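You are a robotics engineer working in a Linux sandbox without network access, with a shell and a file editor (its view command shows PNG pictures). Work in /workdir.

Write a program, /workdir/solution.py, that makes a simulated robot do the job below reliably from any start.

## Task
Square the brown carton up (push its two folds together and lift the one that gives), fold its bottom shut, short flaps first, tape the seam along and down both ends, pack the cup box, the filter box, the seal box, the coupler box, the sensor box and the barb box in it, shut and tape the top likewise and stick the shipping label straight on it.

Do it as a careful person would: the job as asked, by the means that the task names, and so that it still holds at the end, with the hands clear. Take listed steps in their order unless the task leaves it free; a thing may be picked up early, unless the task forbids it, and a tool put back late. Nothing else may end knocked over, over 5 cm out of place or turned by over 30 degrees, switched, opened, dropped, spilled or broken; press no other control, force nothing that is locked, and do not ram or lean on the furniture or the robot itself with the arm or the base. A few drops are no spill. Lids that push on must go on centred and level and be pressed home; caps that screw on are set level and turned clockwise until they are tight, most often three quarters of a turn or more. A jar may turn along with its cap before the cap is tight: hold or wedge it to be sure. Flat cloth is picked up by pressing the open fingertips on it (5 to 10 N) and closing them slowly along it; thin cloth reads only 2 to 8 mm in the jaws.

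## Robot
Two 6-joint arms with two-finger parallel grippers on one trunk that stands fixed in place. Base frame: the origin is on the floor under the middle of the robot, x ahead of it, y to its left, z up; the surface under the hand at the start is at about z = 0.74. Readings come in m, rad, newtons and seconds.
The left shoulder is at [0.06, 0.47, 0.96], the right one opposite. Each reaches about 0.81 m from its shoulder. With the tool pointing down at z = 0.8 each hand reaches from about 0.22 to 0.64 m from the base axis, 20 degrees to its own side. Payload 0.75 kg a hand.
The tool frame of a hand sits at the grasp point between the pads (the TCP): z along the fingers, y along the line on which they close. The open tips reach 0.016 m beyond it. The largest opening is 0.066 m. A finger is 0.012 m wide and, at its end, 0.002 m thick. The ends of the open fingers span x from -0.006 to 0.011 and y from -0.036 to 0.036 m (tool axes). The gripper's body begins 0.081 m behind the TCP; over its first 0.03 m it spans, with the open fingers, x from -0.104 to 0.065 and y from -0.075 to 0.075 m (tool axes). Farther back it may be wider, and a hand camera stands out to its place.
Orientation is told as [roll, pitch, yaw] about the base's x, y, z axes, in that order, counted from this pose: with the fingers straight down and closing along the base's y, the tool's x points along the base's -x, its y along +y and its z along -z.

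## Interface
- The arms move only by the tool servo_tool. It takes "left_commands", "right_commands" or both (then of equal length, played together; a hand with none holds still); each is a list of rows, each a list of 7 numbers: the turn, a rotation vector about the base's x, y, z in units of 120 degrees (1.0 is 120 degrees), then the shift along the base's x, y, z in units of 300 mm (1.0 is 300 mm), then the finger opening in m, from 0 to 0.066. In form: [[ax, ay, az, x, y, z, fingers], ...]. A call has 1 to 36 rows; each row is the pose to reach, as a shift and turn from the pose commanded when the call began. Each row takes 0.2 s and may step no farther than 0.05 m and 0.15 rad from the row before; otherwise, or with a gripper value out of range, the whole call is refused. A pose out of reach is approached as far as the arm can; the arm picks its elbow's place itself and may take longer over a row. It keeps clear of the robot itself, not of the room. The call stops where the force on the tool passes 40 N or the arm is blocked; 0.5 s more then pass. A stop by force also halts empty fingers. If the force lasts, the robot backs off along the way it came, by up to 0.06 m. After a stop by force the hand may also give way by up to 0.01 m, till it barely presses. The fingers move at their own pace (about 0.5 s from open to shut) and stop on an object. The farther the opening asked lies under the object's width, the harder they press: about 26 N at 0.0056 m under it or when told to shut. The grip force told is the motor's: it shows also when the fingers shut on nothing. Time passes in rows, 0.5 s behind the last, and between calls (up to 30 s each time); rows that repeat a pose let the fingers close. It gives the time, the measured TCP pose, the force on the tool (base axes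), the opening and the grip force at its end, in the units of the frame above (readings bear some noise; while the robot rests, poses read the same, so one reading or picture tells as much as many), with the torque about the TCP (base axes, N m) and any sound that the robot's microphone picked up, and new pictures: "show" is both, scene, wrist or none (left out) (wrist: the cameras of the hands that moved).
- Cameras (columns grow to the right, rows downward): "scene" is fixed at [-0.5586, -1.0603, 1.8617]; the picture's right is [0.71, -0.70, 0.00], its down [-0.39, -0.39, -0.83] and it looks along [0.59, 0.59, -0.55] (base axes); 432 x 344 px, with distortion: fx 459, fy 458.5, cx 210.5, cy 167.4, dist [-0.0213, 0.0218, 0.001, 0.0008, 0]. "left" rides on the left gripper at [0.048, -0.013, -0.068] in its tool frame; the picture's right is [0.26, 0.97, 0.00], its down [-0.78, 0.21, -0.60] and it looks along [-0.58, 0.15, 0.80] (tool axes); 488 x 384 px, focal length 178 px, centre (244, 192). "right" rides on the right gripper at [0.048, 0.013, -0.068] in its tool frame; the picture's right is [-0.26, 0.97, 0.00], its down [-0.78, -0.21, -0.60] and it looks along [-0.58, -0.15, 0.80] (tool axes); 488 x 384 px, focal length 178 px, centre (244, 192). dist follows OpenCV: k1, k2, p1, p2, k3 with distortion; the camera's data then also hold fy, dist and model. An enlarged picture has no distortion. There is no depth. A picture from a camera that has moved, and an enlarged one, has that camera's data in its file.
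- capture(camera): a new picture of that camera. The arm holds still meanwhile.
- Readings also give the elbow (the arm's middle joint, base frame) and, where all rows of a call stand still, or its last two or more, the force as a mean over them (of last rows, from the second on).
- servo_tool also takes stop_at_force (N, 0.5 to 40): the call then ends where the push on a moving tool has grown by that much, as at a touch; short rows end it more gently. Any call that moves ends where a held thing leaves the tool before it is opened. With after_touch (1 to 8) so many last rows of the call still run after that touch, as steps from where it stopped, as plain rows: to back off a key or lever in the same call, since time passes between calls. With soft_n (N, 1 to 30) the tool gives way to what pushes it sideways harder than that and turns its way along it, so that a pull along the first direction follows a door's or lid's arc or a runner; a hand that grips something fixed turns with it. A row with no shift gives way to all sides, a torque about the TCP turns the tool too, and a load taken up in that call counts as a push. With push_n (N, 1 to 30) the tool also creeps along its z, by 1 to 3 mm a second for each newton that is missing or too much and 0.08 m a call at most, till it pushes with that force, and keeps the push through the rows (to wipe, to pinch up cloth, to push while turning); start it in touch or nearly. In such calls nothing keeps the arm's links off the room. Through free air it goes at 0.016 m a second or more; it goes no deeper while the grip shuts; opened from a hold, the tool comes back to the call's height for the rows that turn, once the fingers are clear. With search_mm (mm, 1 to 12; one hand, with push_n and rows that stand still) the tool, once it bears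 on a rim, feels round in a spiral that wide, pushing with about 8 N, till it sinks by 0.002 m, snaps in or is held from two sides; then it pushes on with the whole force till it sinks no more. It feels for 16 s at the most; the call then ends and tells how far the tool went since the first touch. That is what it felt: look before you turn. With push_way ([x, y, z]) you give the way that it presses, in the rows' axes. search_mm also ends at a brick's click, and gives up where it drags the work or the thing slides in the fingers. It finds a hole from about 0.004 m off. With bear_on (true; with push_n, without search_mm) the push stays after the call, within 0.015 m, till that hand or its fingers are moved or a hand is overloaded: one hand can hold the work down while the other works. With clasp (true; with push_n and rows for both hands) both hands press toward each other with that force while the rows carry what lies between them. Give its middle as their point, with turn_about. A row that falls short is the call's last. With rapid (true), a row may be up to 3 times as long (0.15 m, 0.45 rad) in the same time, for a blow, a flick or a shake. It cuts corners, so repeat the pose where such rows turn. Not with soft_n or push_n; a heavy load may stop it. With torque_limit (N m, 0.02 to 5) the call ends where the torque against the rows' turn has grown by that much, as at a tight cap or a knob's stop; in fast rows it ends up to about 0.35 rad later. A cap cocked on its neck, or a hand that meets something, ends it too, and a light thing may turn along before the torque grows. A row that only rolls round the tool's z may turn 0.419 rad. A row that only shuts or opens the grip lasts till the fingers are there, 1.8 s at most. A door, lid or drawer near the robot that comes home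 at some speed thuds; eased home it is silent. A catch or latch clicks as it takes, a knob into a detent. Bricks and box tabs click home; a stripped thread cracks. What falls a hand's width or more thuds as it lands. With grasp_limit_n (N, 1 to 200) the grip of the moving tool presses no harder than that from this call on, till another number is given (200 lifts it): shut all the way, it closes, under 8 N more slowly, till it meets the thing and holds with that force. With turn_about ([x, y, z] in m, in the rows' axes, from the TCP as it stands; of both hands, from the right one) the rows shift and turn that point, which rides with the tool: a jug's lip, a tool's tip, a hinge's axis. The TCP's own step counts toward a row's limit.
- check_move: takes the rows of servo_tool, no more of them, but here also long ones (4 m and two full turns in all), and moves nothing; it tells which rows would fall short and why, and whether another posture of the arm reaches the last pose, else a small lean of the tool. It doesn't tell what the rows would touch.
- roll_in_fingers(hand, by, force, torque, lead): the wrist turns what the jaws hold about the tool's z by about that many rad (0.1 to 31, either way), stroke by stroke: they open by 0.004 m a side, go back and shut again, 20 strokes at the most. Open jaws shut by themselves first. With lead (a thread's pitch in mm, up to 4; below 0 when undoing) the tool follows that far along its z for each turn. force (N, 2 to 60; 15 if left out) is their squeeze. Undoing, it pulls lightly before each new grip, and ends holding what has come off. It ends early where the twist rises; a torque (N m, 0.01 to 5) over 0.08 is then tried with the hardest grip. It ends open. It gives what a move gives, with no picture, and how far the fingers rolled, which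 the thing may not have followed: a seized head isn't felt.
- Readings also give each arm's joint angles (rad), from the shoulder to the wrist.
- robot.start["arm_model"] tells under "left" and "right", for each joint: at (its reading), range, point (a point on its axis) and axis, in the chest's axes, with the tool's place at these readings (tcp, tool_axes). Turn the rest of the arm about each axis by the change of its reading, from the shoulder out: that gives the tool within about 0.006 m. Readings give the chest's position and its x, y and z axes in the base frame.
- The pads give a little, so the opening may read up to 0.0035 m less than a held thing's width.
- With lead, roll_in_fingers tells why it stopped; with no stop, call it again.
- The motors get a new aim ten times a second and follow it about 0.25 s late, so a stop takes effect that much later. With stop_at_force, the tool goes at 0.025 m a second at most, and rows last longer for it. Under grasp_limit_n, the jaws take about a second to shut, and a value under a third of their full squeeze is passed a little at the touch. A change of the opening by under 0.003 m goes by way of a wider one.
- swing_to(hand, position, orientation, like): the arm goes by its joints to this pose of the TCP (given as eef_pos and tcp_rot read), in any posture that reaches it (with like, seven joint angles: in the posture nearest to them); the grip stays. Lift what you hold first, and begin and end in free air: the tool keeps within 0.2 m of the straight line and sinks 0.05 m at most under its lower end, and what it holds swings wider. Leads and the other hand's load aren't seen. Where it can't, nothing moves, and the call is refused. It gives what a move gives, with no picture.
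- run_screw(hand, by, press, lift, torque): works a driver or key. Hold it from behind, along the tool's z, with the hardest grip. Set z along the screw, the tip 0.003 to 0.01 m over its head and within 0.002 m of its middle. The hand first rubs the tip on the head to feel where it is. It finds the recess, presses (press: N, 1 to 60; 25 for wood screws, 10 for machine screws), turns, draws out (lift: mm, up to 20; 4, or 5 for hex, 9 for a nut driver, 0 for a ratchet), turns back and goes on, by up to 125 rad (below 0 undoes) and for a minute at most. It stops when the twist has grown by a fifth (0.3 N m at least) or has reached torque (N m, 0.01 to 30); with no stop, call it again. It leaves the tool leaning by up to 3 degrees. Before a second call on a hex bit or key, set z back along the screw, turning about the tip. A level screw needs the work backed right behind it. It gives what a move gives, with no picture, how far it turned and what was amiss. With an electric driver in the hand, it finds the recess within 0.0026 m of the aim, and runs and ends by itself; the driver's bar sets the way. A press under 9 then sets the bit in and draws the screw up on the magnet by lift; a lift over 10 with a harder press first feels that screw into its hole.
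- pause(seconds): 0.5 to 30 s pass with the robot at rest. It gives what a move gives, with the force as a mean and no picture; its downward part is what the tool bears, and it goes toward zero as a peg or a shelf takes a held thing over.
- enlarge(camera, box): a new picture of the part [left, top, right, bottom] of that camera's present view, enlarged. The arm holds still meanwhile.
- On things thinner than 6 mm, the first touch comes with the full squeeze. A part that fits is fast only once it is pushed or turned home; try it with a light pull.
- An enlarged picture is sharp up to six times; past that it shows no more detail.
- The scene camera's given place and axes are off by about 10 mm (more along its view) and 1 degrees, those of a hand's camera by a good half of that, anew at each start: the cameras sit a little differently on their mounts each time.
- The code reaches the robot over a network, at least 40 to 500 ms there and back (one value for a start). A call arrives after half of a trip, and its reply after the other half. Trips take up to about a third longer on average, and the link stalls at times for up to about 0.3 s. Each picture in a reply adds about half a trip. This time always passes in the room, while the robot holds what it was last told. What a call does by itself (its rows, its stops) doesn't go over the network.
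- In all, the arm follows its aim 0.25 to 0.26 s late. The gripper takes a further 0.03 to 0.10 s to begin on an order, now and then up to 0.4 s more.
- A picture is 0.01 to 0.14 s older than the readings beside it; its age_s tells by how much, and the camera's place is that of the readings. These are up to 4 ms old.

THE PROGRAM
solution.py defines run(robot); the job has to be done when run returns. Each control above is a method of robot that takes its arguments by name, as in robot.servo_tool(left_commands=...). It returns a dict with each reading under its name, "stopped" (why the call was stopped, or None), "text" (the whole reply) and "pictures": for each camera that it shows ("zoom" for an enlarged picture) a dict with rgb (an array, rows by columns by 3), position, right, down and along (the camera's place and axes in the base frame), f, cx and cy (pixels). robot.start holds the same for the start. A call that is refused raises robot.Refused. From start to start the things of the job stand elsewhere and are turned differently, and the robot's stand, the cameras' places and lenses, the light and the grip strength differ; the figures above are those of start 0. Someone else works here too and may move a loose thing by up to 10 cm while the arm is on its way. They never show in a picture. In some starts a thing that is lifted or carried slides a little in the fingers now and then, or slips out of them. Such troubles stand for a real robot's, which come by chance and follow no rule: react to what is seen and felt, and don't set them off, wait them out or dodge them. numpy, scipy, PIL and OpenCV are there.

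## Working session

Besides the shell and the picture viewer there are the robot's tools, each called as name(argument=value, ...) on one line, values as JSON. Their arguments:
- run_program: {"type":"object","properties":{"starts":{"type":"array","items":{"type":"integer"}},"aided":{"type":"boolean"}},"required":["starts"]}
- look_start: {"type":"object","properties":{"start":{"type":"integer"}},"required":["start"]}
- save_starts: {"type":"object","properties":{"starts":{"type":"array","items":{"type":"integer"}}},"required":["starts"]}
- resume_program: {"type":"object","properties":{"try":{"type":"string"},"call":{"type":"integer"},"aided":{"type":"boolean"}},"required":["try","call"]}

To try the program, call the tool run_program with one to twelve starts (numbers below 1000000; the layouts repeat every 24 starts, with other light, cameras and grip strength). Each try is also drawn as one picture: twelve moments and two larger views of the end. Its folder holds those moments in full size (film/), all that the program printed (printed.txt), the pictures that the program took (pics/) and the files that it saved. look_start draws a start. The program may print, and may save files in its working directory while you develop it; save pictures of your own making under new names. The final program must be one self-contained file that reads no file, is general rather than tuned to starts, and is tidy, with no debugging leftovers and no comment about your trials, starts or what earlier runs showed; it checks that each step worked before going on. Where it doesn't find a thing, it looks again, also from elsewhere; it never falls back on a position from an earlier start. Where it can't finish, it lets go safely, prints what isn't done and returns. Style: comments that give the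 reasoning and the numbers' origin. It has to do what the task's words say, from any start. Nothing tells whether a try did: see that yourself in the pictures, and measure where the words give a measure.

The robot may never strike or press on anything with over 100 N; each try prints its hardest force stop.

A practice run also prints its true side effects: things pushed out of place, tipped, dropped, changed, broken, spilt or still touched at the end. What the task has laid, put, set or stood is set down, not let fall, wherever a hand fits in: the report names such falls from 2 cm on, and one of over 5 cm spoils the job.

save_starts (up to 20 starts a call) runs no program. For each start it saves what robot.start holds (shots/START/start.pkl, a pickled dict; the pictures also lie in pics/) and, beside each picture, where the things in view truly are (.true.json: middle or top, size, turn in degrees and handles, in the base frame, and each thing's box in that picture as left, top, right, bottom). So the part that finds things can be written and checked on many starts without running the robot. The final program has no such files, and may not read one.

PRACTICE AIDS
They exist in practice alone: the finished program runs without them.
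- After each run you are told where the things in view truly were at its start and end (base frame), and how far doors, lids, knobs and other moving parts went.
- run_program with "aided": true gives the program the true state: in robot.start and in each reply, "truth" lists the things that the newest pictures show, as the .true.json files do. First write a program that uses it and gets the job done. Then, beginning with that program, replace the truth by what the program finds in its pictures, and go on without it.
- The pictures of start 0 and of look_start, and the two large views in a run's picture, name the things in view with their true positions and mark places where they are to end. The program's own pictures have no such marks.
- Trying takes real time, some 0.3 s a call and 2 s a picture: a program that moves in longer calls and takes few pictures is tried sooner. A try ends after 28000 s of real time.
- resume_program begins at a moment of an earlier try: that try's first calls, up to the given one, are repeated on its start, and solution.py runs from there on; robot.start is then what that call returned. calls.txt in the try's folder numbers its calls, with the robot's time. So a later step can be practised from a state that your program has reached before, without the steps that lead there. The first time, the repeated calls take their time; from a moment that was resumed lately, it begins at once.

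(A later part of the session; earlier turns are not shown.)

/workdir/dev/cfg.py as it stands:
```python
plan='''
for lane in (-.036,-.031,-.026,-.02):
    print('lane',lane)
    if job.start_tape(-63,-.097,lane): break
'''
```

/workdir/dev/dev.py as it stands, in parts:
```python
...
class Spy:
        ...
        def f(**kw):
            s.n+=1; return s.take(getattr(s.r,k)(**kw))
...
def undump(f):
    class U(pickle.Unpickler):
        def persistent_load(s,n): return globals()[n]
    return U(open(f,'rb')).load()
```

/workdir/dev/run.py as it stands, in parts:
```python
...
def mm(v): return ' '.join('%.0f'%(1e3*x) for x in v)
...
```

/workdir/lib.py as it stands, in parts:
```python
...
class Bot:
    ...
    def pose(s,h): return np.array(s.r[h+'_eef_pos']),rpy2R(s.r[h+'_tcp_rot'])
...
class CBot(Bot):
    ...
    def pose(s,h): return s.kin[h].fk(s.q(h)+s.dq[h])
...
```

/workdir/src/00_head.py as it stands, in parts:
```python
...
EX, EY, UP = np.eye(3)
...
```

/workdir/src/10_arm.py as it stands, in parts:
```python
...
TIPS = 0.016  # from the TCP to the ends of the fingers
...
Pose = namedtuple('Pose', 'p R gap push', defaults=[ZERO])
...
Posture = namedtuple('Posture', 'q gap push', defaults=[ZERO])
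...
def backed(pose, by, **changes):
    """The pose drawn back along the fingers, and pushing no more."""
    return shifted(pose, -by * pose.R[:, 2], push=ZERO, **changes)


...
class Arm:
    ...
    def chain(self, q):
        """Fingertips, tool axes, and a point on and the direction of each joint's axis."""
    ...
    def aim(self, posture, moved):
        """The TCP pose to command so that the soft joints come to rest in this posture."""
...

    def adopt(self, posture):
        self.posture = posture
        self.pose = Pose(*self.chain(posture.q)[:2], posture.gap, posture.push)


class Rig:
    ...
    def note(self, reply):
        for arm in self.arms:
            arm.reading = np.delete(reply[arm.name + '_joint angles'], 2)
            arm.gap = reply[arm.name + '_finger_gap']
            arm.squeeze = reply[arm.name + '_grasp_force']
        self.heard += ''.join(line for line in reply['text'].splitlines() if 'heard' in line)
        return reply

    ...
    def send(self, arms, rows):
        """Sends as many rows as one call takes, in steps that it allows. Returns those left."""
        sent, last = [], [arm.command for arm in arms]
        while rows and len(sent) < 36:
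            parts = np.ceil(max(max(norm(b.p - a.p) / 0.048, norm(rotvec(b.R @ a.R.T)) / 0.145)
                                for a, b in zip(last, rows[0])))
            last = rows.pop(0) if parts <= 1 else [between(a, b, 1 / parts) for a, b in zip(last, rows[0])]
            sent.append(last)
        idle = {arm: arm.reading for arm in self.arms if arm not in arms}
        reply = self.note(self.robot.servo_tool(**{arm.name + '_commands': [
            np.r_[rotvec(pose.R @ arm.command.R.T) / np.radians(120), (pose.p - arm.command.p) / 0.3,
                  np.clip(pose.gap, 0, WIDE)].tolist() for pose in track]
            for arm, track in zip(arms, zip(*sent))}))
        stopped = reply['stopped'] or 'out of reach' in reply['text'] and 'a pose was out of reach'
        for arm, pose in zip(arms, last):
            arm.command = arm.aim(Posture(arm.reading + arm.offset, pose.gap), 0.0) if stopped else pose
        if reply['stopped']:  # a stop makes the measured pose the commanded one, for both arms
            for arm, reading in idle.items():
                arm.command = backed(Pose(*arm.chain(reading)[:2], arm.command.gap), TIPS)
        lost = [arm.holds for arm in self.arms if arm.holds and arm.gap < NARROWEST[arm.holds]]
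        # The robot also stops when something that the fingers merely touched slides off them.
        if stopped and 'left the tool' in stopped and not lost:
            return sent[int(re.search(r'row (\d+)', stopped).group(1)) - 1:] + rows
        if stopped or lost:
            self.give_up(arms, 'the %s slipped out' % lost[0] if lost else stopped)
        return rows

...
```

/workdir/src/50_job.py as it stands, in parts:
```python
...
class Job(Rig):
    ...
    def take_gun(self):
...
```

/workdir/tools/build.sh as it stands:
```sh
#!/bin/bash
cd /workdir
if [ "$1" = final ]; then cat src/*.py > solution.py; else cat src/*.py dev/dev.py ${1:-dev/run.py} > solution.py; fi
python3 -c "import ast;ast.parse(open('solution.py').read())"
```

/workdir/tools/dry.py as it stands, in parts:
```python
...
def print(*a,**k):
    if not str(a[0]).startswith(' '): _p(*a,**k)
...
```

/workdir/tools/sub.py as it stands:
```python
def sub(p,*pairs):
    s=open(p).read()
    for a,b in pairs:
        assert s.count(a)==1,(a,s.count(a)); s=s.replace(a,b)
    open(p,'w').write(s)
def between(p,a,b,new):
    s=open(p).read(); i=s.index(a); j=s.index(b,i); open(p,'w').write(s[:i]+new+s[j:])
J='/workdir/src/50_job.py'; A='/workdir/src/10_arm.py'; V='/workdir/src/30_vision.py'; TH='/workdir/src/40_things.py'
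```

```bash
cd /workdir; cat dev/run.py; cat dev/dev.py; cat tools/s.sh; sed -n 400,430p runs/093_start23/calls.txt | cut -c1-200
```

```text
import glob,traceback
CFG=dict(plan=None,stop=None,zoom=True,fine=())
exec(open('/workdir/dev/cfg.py').read(),CFG)
START=int(os.getcwd().split('start')[-1].split('_')[0]); RUN=os.path.basename(os.getcwd())
HOOK='survey slide_flat crack_open open_sleeve stand_up bring_to_gun fold_short_flaps hold_seam take_gun run_tape return_gun check_tape turn_back turn_over spread_flaps pack take_label lay_label press_label stick_label'.split()
def w180(a,m=180): return (a+m/2)%m-m/2
def mm(v): return ' '.join('%.0f'%(1e3*x) for x in v)
def zoom(job,c=None,half=.22,tag=''):
    p=job.scene
    if c is None: c=np.r_[job.carton.spot[:2],max(.8,job.carton.rim)]
    v=np.asarray(c)-p['position']; z=v@p['along']; u=p['cx']+p['f']*(v@p['right'])/z; w=p['cy']+p['f']*(v@p['down'])/z; h=half*p['f']/z
    r=job.robot.enlarge(camera='scene',box=[int(max(0,u-h)),int(max(0,w-h*.8)),int(min(432,u+h)),int(min(344,w+h*.8))])
    im=r['pictures']['zoom']['rgb'][...,::-1].copy(); os.makedirs('z',exist_ok=True); cv2.imwrite('z/%03d_%s.jpg'%(job.robot.n,tag),im)
    return {t['name'].replace('brown carton ',''):t for t in r.get('truth',[])}
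TOLD={}
def tell(job,T):
    s=''
    def new(k,v):
        old=TOLD.get(k); TOLD[k]=v; return '' if v==old else v
    if 'brown carton' in T: t=T['brown carton']; s+=new('c',' C %s y%.0f t%.0f'%(mm(t['centre']),t['yaw'],t['tilt']))
    for k in('bottom','top'):
        v=['%.0f'%T[n]['now'] if n in T else '-' for n in('%s %s flap'%(w,k) for w in('left','right','front','back'))]
        if set(v)-{'-','0'}: s+=new(k,' %s[%s]'%(k[0],' '.join(v) if set(v)-{'-','90','89'} else 'shut'))
    if 'left wall' in T: s+=new('sq',' sq%.0f'%T['left wall']['now'] if abs(T['left wall']['now']-89)>2.5 else ' sq')
    if 'shipping label' in T and T['shipping label']['centre'][1]>-.33: t=T['shipping label']; s+=' label %s y%.0f t%.0f %s'%(mm(t['centre']),t['yaw'],t['tilt'],t['foot_top_z'])
    if job.right.holds=='tape gun' and 'handles' in T.get('red tape gun',{}): s+=' GUN %.0f %.0f d%.0f p%.0f'%tuple(trueseat(job,T)*[1e3,1e3,1,1])
    return s
def trueseat(job,T):
    t=T['red tape gun']; p,R=job.right.now()[:2]; h=(np.array(t['handles'][0])-p)@R; d=(np.array(t['centre'])-t['handles'][0])@R
    droop=np.degrees(np.arcsin(np.clip(d[2]/.0935,-1,1))); pry=heading(d)+np.degrees(np.arctan2(.017,.0935*cos(droop)))
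    o,G=seated_gun(0,0,droop,pry); e=h-o-G@[-.235,.034,0]
    return np.array([e[0],e[2],droop,pry])
def closeup(job,arm,c,half,tag=''):
    v=job.look([arm])[0]; u=v.project(c); h=half*v.f/((c-v.origin)@v.axes[:,2])
    r=job.robot.enlarge(camera=arm.name,box=[int(max(0,u[0]-h)),int(max(0,u[1]-h*.8)),int(min(488,u[0]+h)),int(min(384,u[1]+h*.8))])
    p=r['pictures']['zoom']; os.makedirs('c',exist_ok=True); cv2.imwrite('c/%03d_%s.jpg'%(job.robot.n,tag),p['rgb'][...,::-1].copy()); dump((View(arm,p),v,job.carton),'c/%03d_%s.pkl'%(job.robot.n,tag))
    print('closeup',p['rgb'].shape,p['f'],p['cx'],p['cy'],u.round(),np.round(p['along']@v.axes,2))
def corners(job):
    s=''
    for a in job.arms:
        p,R=a.now()[:2]; c=[job.carton.local(p+k*R[:,1]*a.gap/2-.006*R[:,0]) for k in(1,-1)]
        s+=' %s s%.1f/%.1f z%.1f/%.1f'%(a.name[0],c[0][0]*1e3,c[1][0]*1e3,c[0][2]*1e3,c[1][2]*1e3)
    T=zoom(job,job.right.now().p,.07); return s+' sq%s tilt%s %s'%(T.get('left wall',{}).get('now'),T.get('brown carton',{}).get('tilt'),T.get('brown carton',{}).get('centre'))
def keep(job):
    d={k:v for k,v in job.__dict__.items() if k!='robot'}
    dump((d,job.robot.n,job.robot.T,job.robot.last['t'],np.r_[job.robot.last['left_joint angles'],job.robot.last['right_joint angles']]),'/workdir/states/%s_%d.pkl'%(RUN,job.robot.n))
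def hook(name):
    f=getattr(Job,name)
    def g(job,*a,**k):
        try: r=f(job,*a,**k)
        except Mishap as e:
            print('!! %s: %s'%(name,e)); zoom(job,tag='MISHAP_'+name); keep(job); raise
        s=tell(job,zoom(job,tag=name)) if CFG['zoom'] and (name!='pack' or a[0]=='barb') else ''
        print('[%d] %.0fs %s%s'%(job.robot.n,job.robot.last['t'],name,s)); keep(job)
        if name=='survey': pickle.dump((job.robot.T,job.edge),open('/workdir/states/lay%d.pk'%(START%24),'wb')) if job.robot.T else 0
        if CFG['stop']==name: raise SystemExit
        return r
    setattr(Job,name,g)
for n in HOOK: hook(n)
_find=find; FOUND=[]
def find(views,colour,shape,guess,*a,**k):
    v,q=_find(views,colour,shape,guess,*a,**k); FOUND.append((views,colour,shape(*v),v,q)); return v,q
_seek=Job.seek
def seek(job,name,*a,**k):
    FOUND.clear()
    try: return _seek(job,name,*a,**k)
    finally:
      if FOUND:
        views,colour,faces,v,q=FOUND[-1]; T=job.robot.T; s=''
        t=T.get({'carton':'brown carton inside','tape gun':'red tape gun','label':'shipping label'}.get(name,name))
        if t and 'carton' not in name:
            c=np.array(t['handles'][0])+.052*yawed(t['yaw'])[:,0] if name=='tape gun' else np.array(t['centre']); s=' err %s %.0f°'%(mm(v[:2]-c[:2]),w180(v[2]-t['yaw'],90))
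        if name=='label' and v[1]>-.3: print('   label',mm(job.carton.local(v)[:2]),'%.1f q%.2f'%(v[2]-job.carton.spot[2],q))
        if len(FOUND)>1 or CFG.get('loud'): print('   see %s: %s %s q%s%s'%(name,mm(v[:2]),np.round(v[2:]),' '.join('%.2f'%f[4] for f in FOUND),s))
        os.makedirs('v',exist_ok=True)
        dump((views,colour,faces,v,q,T),'v/%03d_%s.pkl'%(job.robot.n,name.split()[0]))
        for i,w in enumerate(views):
            im=w.rgb[...,::-1].copy(); cv2.polylines(im,[w.project(f).round().astype(np.int32) for f in faces],True,(0,255,0),1); cv2.imwrite('v/%03d_%s%d.jpg'%(job.robot.n,name.split()[0],i),im)
Job.seek=seek
_ss=Job.see_seat
def see_seat(job):
    FOUND.clear()
    try: _ss(job)
    finally:
        t=trueseat(job,job.robot.T) if 'red tape gun' in job.robot.T else np.zeros(4); os.makedirs('v',exist_ok=True); dump((FOUND[-1][0],job.right.now(),t),'v/%03d_seat.pkl'%job.robot.n)
        print('   seat %.0f %.0f d%.1f p%.1f'%tuple(job.seat*[1e3,1e3,1,1]),'true %.0f %.0f d%.1f p%.1f'%tuple(t*[1e3,1e3,1,1]),'q%.2f'%FOUND[-1][4])
Job.see_seat=see_seat
_taped=taped; NT=[0]
def taped(view,c):
    NT[0]+=1; os.makedirs('v',exist_ok=True); dump((view,c),'v/t%d_seam.pkl'%NT[0]); cv2.imwrite('v/t%d_seam.jpg'%NT[0],view.rgb[...,::-1].copy())
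    side=view.arm.side; st=[(side*s,SKIN) for s in np.arange(0,.101,.0125)]+[(side*END,z) for z in(-.012,-.022,-.032)]
    u,v=np.clip(view.project(np.array([[c.at(s,n,z) for n in(-.01,.01,-.036,.036)] for s,z in st])),0,[487,383]).round().astype(int).T
    t=np.log(cv2.blur(view.rgb+4.,(5,3))[v,u]); print(' tint%.0f'%(100*(t[:2]-t[2:]).mean(0).std(1).min()),end=' '); return _taped(view,c)
_cov=covered
def covered(view,m,yaw):
    top,=placed(prism(.8*oblong(*BOX[:2]),0,BOARD+BOX[2])[:1],*m[:2],yaw); k=cv2.fillConvexPoly(np.zeros_like(view.clear),view.project(top).astype(np.int32),1)
    print(' bare%.2f'%cv2.mean(evidence(view,'card'),k)[0],end=' '); return _cov(view,m,yaw)
_roll=Job.roll
def roll(job,*a):
    d=_roll(job,*a); print(' <%.0f p%.0f>'%(d*1e3,job.seat[3]),end=''); return d
Job.roll=roll
OFF=open('/workdir/solution.py').read().split('\n').index('# '+'-'*64+' the job')
_play=Rig.play
def play(job,tracks,rest=0):
    f=sys._getframe(1)
    while f.f_code.co_name in('move','grip','travel','approach','reach','park','glide','fly'): f=f.f_back
    n=len(next(iter(tracks.values()))); m=CFG.get('chunk',999)
    if f.f_code.co_name in CFG['fine'] and n>m*1.4:
        for i in range(0,n,m): play1(job,{a:t[i:i+m] for a,t in tracks.items()},rest*(i+m>=n),f)
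    else: play1(job,tracks,rest,f)
def play1(job,tracks,rest,f):
    try: _play(job,tracks,rest)
    finally:
        s=''; fine=f.f_code.co_name in CFG['fine']
        for a in tracks:
            n=a.now(); p,R=a.chain(a.posture.q)[:2]; e=n.p+n.R@a.point-p-R@a.point; dq=abs(a.reading+a.offset-a.posture.q).max()
            if fine or (norm(e)>.012 or dq>.2) and f.f_lineno>OFF: s+=' %s %s dq%.2f g%.0f'%(a.name[0],mm(e),dq,1e3*a.gap)
        if fine: s=eval(CFG['probe'],{**globals(),'job':job,'s':s}) if CFG.get('probe') else s+tell(job,zoom(job,tag=str(f.f_lineno-OFF)))
        if s: print('    [%d] %s:%d%s'%(job.robot.n,f.f_code.co_name,f.f_lineno-OFF,s))
Rig.play=play
_run=globals().get('run')
def run(robot):
    robot=Spy(robot); t0=time.time()
    Job.scene=robot.start['pictures'].get('scene') or pickle.load(open('/workdir/states/scene%d.pkl'%START,'rb'))
    if robot.start['t']==0: pickle.dump({k:v for k,v in Job.scene.items() if k!='rgb'},open('/workdir/states/scene%d.pkl'%START,'wb'))
    try:
        if robot.start['t']==0 and _run and not CFG['plan']: return _run(robot)
        job=Job(robot)
        if robot.start['t']>0:
            q=np.r_[robot.start['left_joint angles'],robot.start['right_joint angles']]
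            S=[undump(f) for f in sorted(glob.glob('/workdir/states/*_start%d_*.pkl'%START))[::-1]]
            d,robot.n,T,t,q1=min(S,key=lambda s:abs(s[3]-robot.start['t'])+100*abs(q-s[4]).max()); job.__dict__.update(d); robot.T={**T,**robot.T}
            for a in job.arms:
                for k,v in Arm(a.name).__dict__.items(): a.__dict__.setdefault(k,v)
                if len(a.command)==2: a.command=Pose(*a.command,a.posture.gap)
            print('resumed',robot.n,'dt %.1f dq %.3f'%(t-robot.start['t'],abs(q-q1).max()))
        plan=CFG['plan']
        if isinstance(plan,dict): plan=plan[START]
        if isinstance(plan,str): exec(plan,{**globals(),'job':job,'self':job,'rest':lambda k:[f() for _,f in job.steps()[k:]]})
        else: [f() for _,f in job.steps()]
    except SystemExit: pass
    except Mishap as e: print('MISHAP',e)
    except Exception: print(traceback.format_exc()[-900:])
    finally: print('real %.0fs'%(time.time()-t0))
def rol(job):
    T=zoom(job); p,R=job.right.now()[:2]
    if 'handles' not in T.get('red tape gun',{}): return ' -'
    t=trueseat(job,T); return ' roller %s (%s) pry %.0f/%.0f F%.1f'%(mm(job.carton.local(p+R@seated_gun(*t)[0])),mm(job.carton.local(p+R@job.right.point)[::2]),t[3],job.seat[3],norm(job.right.posture.push))
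def gun_truth(job):
    t=zoom(job,np.r_[job.gun[:2]+[.05,.05],.8],.3,'gun').get('red tape gun'); print('GUN',t and {k:t[k] for k in t if k in('centre','yaw','tilt','handles','foot_top_z')})
def drop(job,poses):
    r=job.right; job.move({r:poses},.015); job.gun[:2]=r.now().p[:2]; r.unload(); job.grip([r],.034); job.move({r:r.pose},rest=6); gun_truth(job)
    job.let_go([r]); gun_truth(job); keep(job); print("[%d] dropped"%job.robot.n)
def gun_views(job):
    V=[job.view([job.right],np.r_[job.gun[:2],.8],v)[0] for v in .25*np.array([[-.3,0,1],[-.25,.7,.75],[.1,1,.6],[-.9,.4,.7]])]
    dump((V,job.robot.T['red tape gun'],job.carton),'fallen.pkl'); os.makedirs('z',exist_ok=True)
    for i,v in enumerate(V): cv2.imwrite('z/v%d.jpg'%i,v.rgb[...,::-1].copy())
_fg=fallen_gun; NF=[0]
def fallen_gun(views,around):
    r=_fg(views,around); NF[0]+=1; print('   fallen',r and (mm(r[0]),r[1].round(2),r[2])); os.makedirs('z',exist_ok=True); dump((views,around),'fallen%d.pkl'%NF[0])
    for i,v in enumerate(views):
        im=v.rgb[...,::-1].copy()
        if r: G=gun_frame(r[1],-UP,r[2]); cv2.polylines(im,[v.project(r[0]+(f-GUN_HANDLE)@G.T).round().astype(np.int32) for f in GUN_RED+GUN_TAPE[:1]],True,(0,255,0),1)
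        cv2.imwrite('z/f%d_%d.jpg'%(NF[0],i),im)
    return r
_rg=Job.release_gun; _sg=Job.shut_on_gun
def release_gun(job):
    if CFG.get('gunpics'): zoom(job,job.right.now().p,.28,'set')
    _rg(job)
    if CFG.get('gunpics'): zoom(job,job.right.now().p,.28,'rel'); keep(job); print('[%d] released'%job.robot.n)
def shut_on_gun(job,g):
    try: _sg(job,g)
    finally:
        if CFG.get('gunpics'): zoom(job,job.right.now().p,.28,'shut'); print('   gap %.1f'%(1e3*job.right.gap))
Job.release_gun=release_gun; Job.shut_on_gun=shut_on_gun
def after_drop(job,xy):
    r=job.right; job.note(job.robot.start); r.unload(); r.adopt(PARKED); job.anchor(r); job.gun[:2]=xy
def flip(job):
    m,n,r=job.see_fallen_gun(); way=job.lifting_home(m,n,-r); job.approach({job.right:[backed(way[0],.08,gap=.05)]+way},TABLE+.25); job.shut_on_gun(way[0]); job.move({job.right:way},.009); job.gun=job.gun_home.copy(); job.release_gun()
# ================= development layer
import sys,os,pickle,shutil,time,json
np.set_printoptions(precision=3,suppress=True,linewidth=200)
class Spy:
    """wraps the robot: counts calls, keeps the truth"""
    def __init__(s,robot,n=0):
        s.r=robot; s.n=n; s.T={}; s.start=robot.start; s.Refused=robot.Refused; s.take(robot.start)
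        s.real=sys.stdout; sys.stdout=open('out.txt','w',buffering=1); shutil.copy('/workdir/solution.py','sol.py')
    def take(s,r):
        for t in r.get('truth',[]): s.T[t['name'].replace('brown carton ','')]=t
        if 't' in r: s.last=r
        ex=[l for l in r['text'].split('\n') if l and not l.startswith(('left_','right_','chest','t:','taken','stops so far')) and 'times;' not in l and 'joints allow' not in l]
        if len(ex)==1 and 'heard' in ex[0]: print(' '+ex[0].replace('heard: ','').replace('rip','r').replace(', ',''),end='')
        elif ex: print('  [%d]'%s.n,'; '.join(ex).replace('heard: ',''),end='' if len(ex)==1 and 'heard' in ex[0] else '\n')
        return r
    def __getattr__(s,k):
        def f(**kw):
            s.n+=1; return s.take(getattr(s.r,k)(**kw))
        return f
def dump(obj,f):
    class P(pickle.Pickler):
        def persistent_id(s,o): return o.__name__ if isinstance(o,type) and o.__module__==Arm.__module__ else None
    with open(f,'wb') as h: P(h).dump(obj)
def undump(f):
    class U(pickle.Unpickler):
        def persistent_load(s,n): return globals()[n]
    return U(open(f,'rb')).load()
#!/bin/bash
# s.sh [run number] [extra grep pattern]: the troubles of a batch
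cd /workdir/runs; n=${1:-.}; [ "$n" = . ] && n=$(ls -d * | tail -1 | cut -c1-3)
for d in $(ls -dv ${n}_*); do echo "== $d $(grep -o '\] [0-9]*s [a-z_]*' $d/out.txt | tail -1)"; grep -E "Trying|Not done|Traceback|Error${2:+|$2}" $d/out.txt | cut -c1-${W:-130} | uniq -c | sed 's/^ *1 //' | head -${H:-8}; done
400 967.1 s servo_tool
401 967.4 s capture
402 968.1 s enlarge
403 970.8 s servo_tool
404 971.1 s capture
405 976.4 s servo_tool
406 978.0 s swing_to
407 982.7 s servo_tool
408 984.8 s servo_tool
409 986.6 s servo_tool
410 989.0 s servo_tool
411 989.3 s enlarge
412 990.8 s servo_tool
413 992.6 s servo_tool
414 997.6 s servo_tool
415 999.1 s swing_to
416 1003.7 s servo_tool
417 1004.7 s swing_to
418 1007.4 s servo_tool
419 1007.7 s capture
420 1012.9 s servo_tool
421 1014.5 s swing_to
422 1019.0 s servo_tool
423 1021.2 s servo_tool
424 1023.0 s servo_tool
425 1031.0 s servo_tool
426 1036.4 s servo_tool
427 1036.6 s enlarge
428 1038.1 s servo_tool
429 1038.4 s capture
430 1041.3 s servo_tool
```

```bash
cd /workdir; cat > dev/cfg.py <<'EOF'
plan='''
a=job.left
def tcp(q): return backed(Pose(*a.chain(q)[:2],0),TIPS).p
def show(tag): print(tag,'read',mm(tcp(a.reading)),'cmd',mm(a.command.p),'aim(read)',mm(a.aim(Posture(a.reading+a.offset,.066),0.).p),job.robot.last['left_contact_force'])
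show('before')
try: job.take_gun()
except Mishap: pass
show('after stop')
job.note(job.robot.pause(seconds=1)); show('pause')
job.note(job.robot.servo_tool(left_commands=[[0,0,0,0,0,0,.066]]*3)); show('zero rows')
q0=a.reading.copy()
job.note(job.robot.servo_tool(left_commands=[[0,0,0,0,0,z/.3,.066] for z in (.02,.04,.06,.08,.1,.1,.1)])); show('up')
print('inferred',mm(a.aim(Posture(a.reading+a.offset,.066),a.reading-q0).p-.1*UP))
'''
EOF
tools/build.sh
```

```text
(no output)
```

resume_program(try="093_start23", call=402)

```text
start 23: the program ran to its end; ended at 995 s after 12 calls; force stops 0; side effects: none; picture: runs/096_start23/film.png
truly, at the start (base frame, m): brown carton middle [0.529, -0.01, 0.742], turned -90.0 degrees; cup box middle [0.581, 0.357, 0.765], turned -172.0 degrees; brown carton inside top [0.486, -0.01, 0.823], turned -90.0 degrees; filter box middle [0.485, 0.349, 0.765], turned -179.0 degrees; seal box middle [0.588, 0.277, 0.765], turned -177.0 degrees; coupler box middle [0.492, 0.269, 0.765], turned -170.0 degrees; sensor box middle [0.594, 0.197, 0.765], turned -171.0 degrees; barb box middle [0.499, 0.189, 0.765], turned -178.0 degrees; shipping label middle [0.572, -0.53, 0.815], turned -90.0 degrees; parts board middle [0.539, 0.281, 0.744], turned -175.0 degrees; brown carton back bottom flap middle [0.44, -0.17, 0.751], turned to 0.0 degrees (shut 90.0, open 0.0); brown carton front bottom flap middle [0.44, -0.01, 0.742], turned to 0.0 degrees (shut 90.0, open 0.0); brown carton left bottom flap middle [0.444, 0.02, 0.748], turned to 0.0 degrees (shut 90.0, open 0.0); brown carton back wall middle [0.528, -0.17, 0.751], turned to 178.0 degrees (shut 90.0, open 0.0); brown carton left wall middle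 [0.528, 0.02, 0.748], turned to 2.0 degrees (shut 90.0, open 0.0); brown carton left top flap middle [0.613, 0.02, 0.748], turned to 0.0 degrees (shut 90.0, open 0.0)
truly, at the end (base frame, m): brown carton middle [0.518, 0.012, 0.79], turned -43.0 degrees; cup box middle [0.525, -0.068, 0.765], turned 140.0 degrees; filter box middle [0.484, -0.109, 0.765], turned 138.0 degrees; seal box middle [0.479, -0.024, 0.763], turned 139.0 degrees; coupler box middle [0.435, -0.067, 0.763], turned 139.0 degrees; barb box middle [0.386, -0.02, 0.765], turned 139.0 degrees; shipping label middle [0.572, -0.53, 0.815], turned -90.0 degrees; red tape gun middle [0.551, -0.397, 0.769], turned 10.0 degrees; brown carton left top flap middle [0.413, -0.001, 0.835], turned to 88.5 degrees (shut 90.0, open 0.0); brown carton front top flap middle [0.496, -0.012, 0.863], turned to 52.5 degrees (shut 90.0, open 0.0); label feeder middle [0.598, -0.53, 0.777], turned -90.0 degrees; brown carton back top flap middle [0.432, -0.087, 0.863], turned to 52.6 degrees (shut 90.0, open 0.0); brown carton left wall middle [0.382, 0.026, 0.79], turned to 88.4 degrees (shut 90.0, open 0.0); brown carton right top flap middle [0.515, -0.099, 0.835], turned to 88.5 degrees (shut 90.0, open 0.0); brown carton left bottom flap middle [0.413, -0.001, 0.745], turned to 89.7 degrees (shut 90.0, open 0.0); brown carton back wall middle [0.41, -0.111, 0.79], turned to 91.6 degrees (shut 90.0, open 0.0)
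truly, parts that move: brown carton back bottom flap turns from 90 (shut) to 0 (open) degrees: 0 at the start, -0.3 to 90.3 on the way, 89.9 at the end; brown carton front bottom flap turns from 90 (shut) to 0 (open) degrees: 0 at the start, -0.3 to 90.3 on the way, 90 at the end; brown carton left bottom flap turns from 90 (shut) to 0 (open) degrees: 0 at the start, -2.5 to 92.2 on the way, 89.7 at the end; brown carton back wall turns from 90 (shut) to 0 (open) degrees: 178 at the start, 45 to 178 on the way, 91.6 at the end; brown carton left wall turns from 90 (shut) to 0 (open) degrees: 2 at the start, 2 to 135 on the way, 88.4 at the end; brown carton left top flap turns from 90 (shut) to 0 (open) degrees: 0 at the start, -60 to 93.7 on the way, 88.5 at the end; brown carton back top flap turns from 90 (shut) to 0 (open) degrees: 0 at the start, -83.6 to 90.3 on the way, 52.6 at the end; brown carton front top flap turns from 90 (shut) to 0 (open) degrees: 0 at the start, -84.1 to 90.3 on the way, 52.5 at the end
```

```bash
cd /workdir; cat runs/$(ls runs | tail -1)/out.txt
```

```text
resumed 402 dt -1.0 dq 0.000
before read 407 23 860 cmd 392 23 838 aim(read) 407 17 879 [-0.7, 3.3, 17.2]
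  [410] stopped in row 9 (right hand): the held thing left the tool; the commanded pose is now the measured one
!! take_gun: the tape gun slipped out
after stop read 408 21 862 cmd 407 22 859 aim(read) 408 16 881 [-0.5, 1.9, 5.0]
pause read 408 21 863 cmd 407 22 859 aim(read) 408 16 882 [-1.4, 1.7, 4.7]
zero rows read 408 21 863 cmd 407 22 859 aim(read) 408 16 882 [-1.3, 1.1, 5.2]
up read 407 23 947 cmd 407 22 859 aim(read) 406 19 966 [-0.5, 0.0, -2.0]
inferred 409 17 872
real 47s
```

```bash
cd /workdir; cat > /tmp/t.py <<'EOF'
import os
src=''.join(open('src/'+f).read() for f in sorted(os.listdir('src')) if f.endswith('.py'))
exec(src); exec(open('dev/dev.py').read())
d,n,T,t,q=undump('states/093_start23_402.pkl'); a=d['left']
print(a.slack, a.aim(Posture(a.reading+a.offset,.066),0.).p); a.slack*=0; print(a.aim(Posture(a.reading+a.offset,.066),0.).p)
EOF
python3 /tmp/t.py
```

```text
[ 1. -1.  1. -1. -1.  1.] [0.407 0.017 0.879]
[0.41  0.018 0.875]
```

```bash
cd /workdir; cat > /tmp/e.py <<'EOF'
exec(open('tools/sub.py').read())
sub(A,("""        for arm, pose in zip(arms, last):
            arm.command = arm.aim(Posture(arm.reading + arm.offset, pose.gap), 0.0) if stopped else pose
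        if reply['stopped']:  # a stop makes the measured pose the commanded one, for both arms
            for arm, reading in idle.items():
                arm.command = backed(Pose(*arm.chain(reading)[:2], arm.command.gap), TIPS)
""","""        for arm, pose in zip(arms, last):
            arm.command = pose
            if stopped:
                arm.halt(arm.reading)
        if reply['stopped']:  # the other arm is halted too, and so stops pressing
            for arm, reading in idle.items():
                arm.halt(reading)
"""),
("""    def adopt(self, posture):
""","""    def halt(self, reading):
        \"\"\"After a stop, the robot commands the arm to stay where it was.\"\"\"
        self.slack = np.zeros(6)
        self.command = self.aim(Posture(reading + self.offset, self.command.gap), 0.0)

    def adopt(self, posture):
"""))
EOF
python3 /tmp/e.py; : > dev/cfg.py; tools/build.sh; df -h /workdir | tail -1
```

```text
/dev/vda        252G  5.4G   76G   7% /
```

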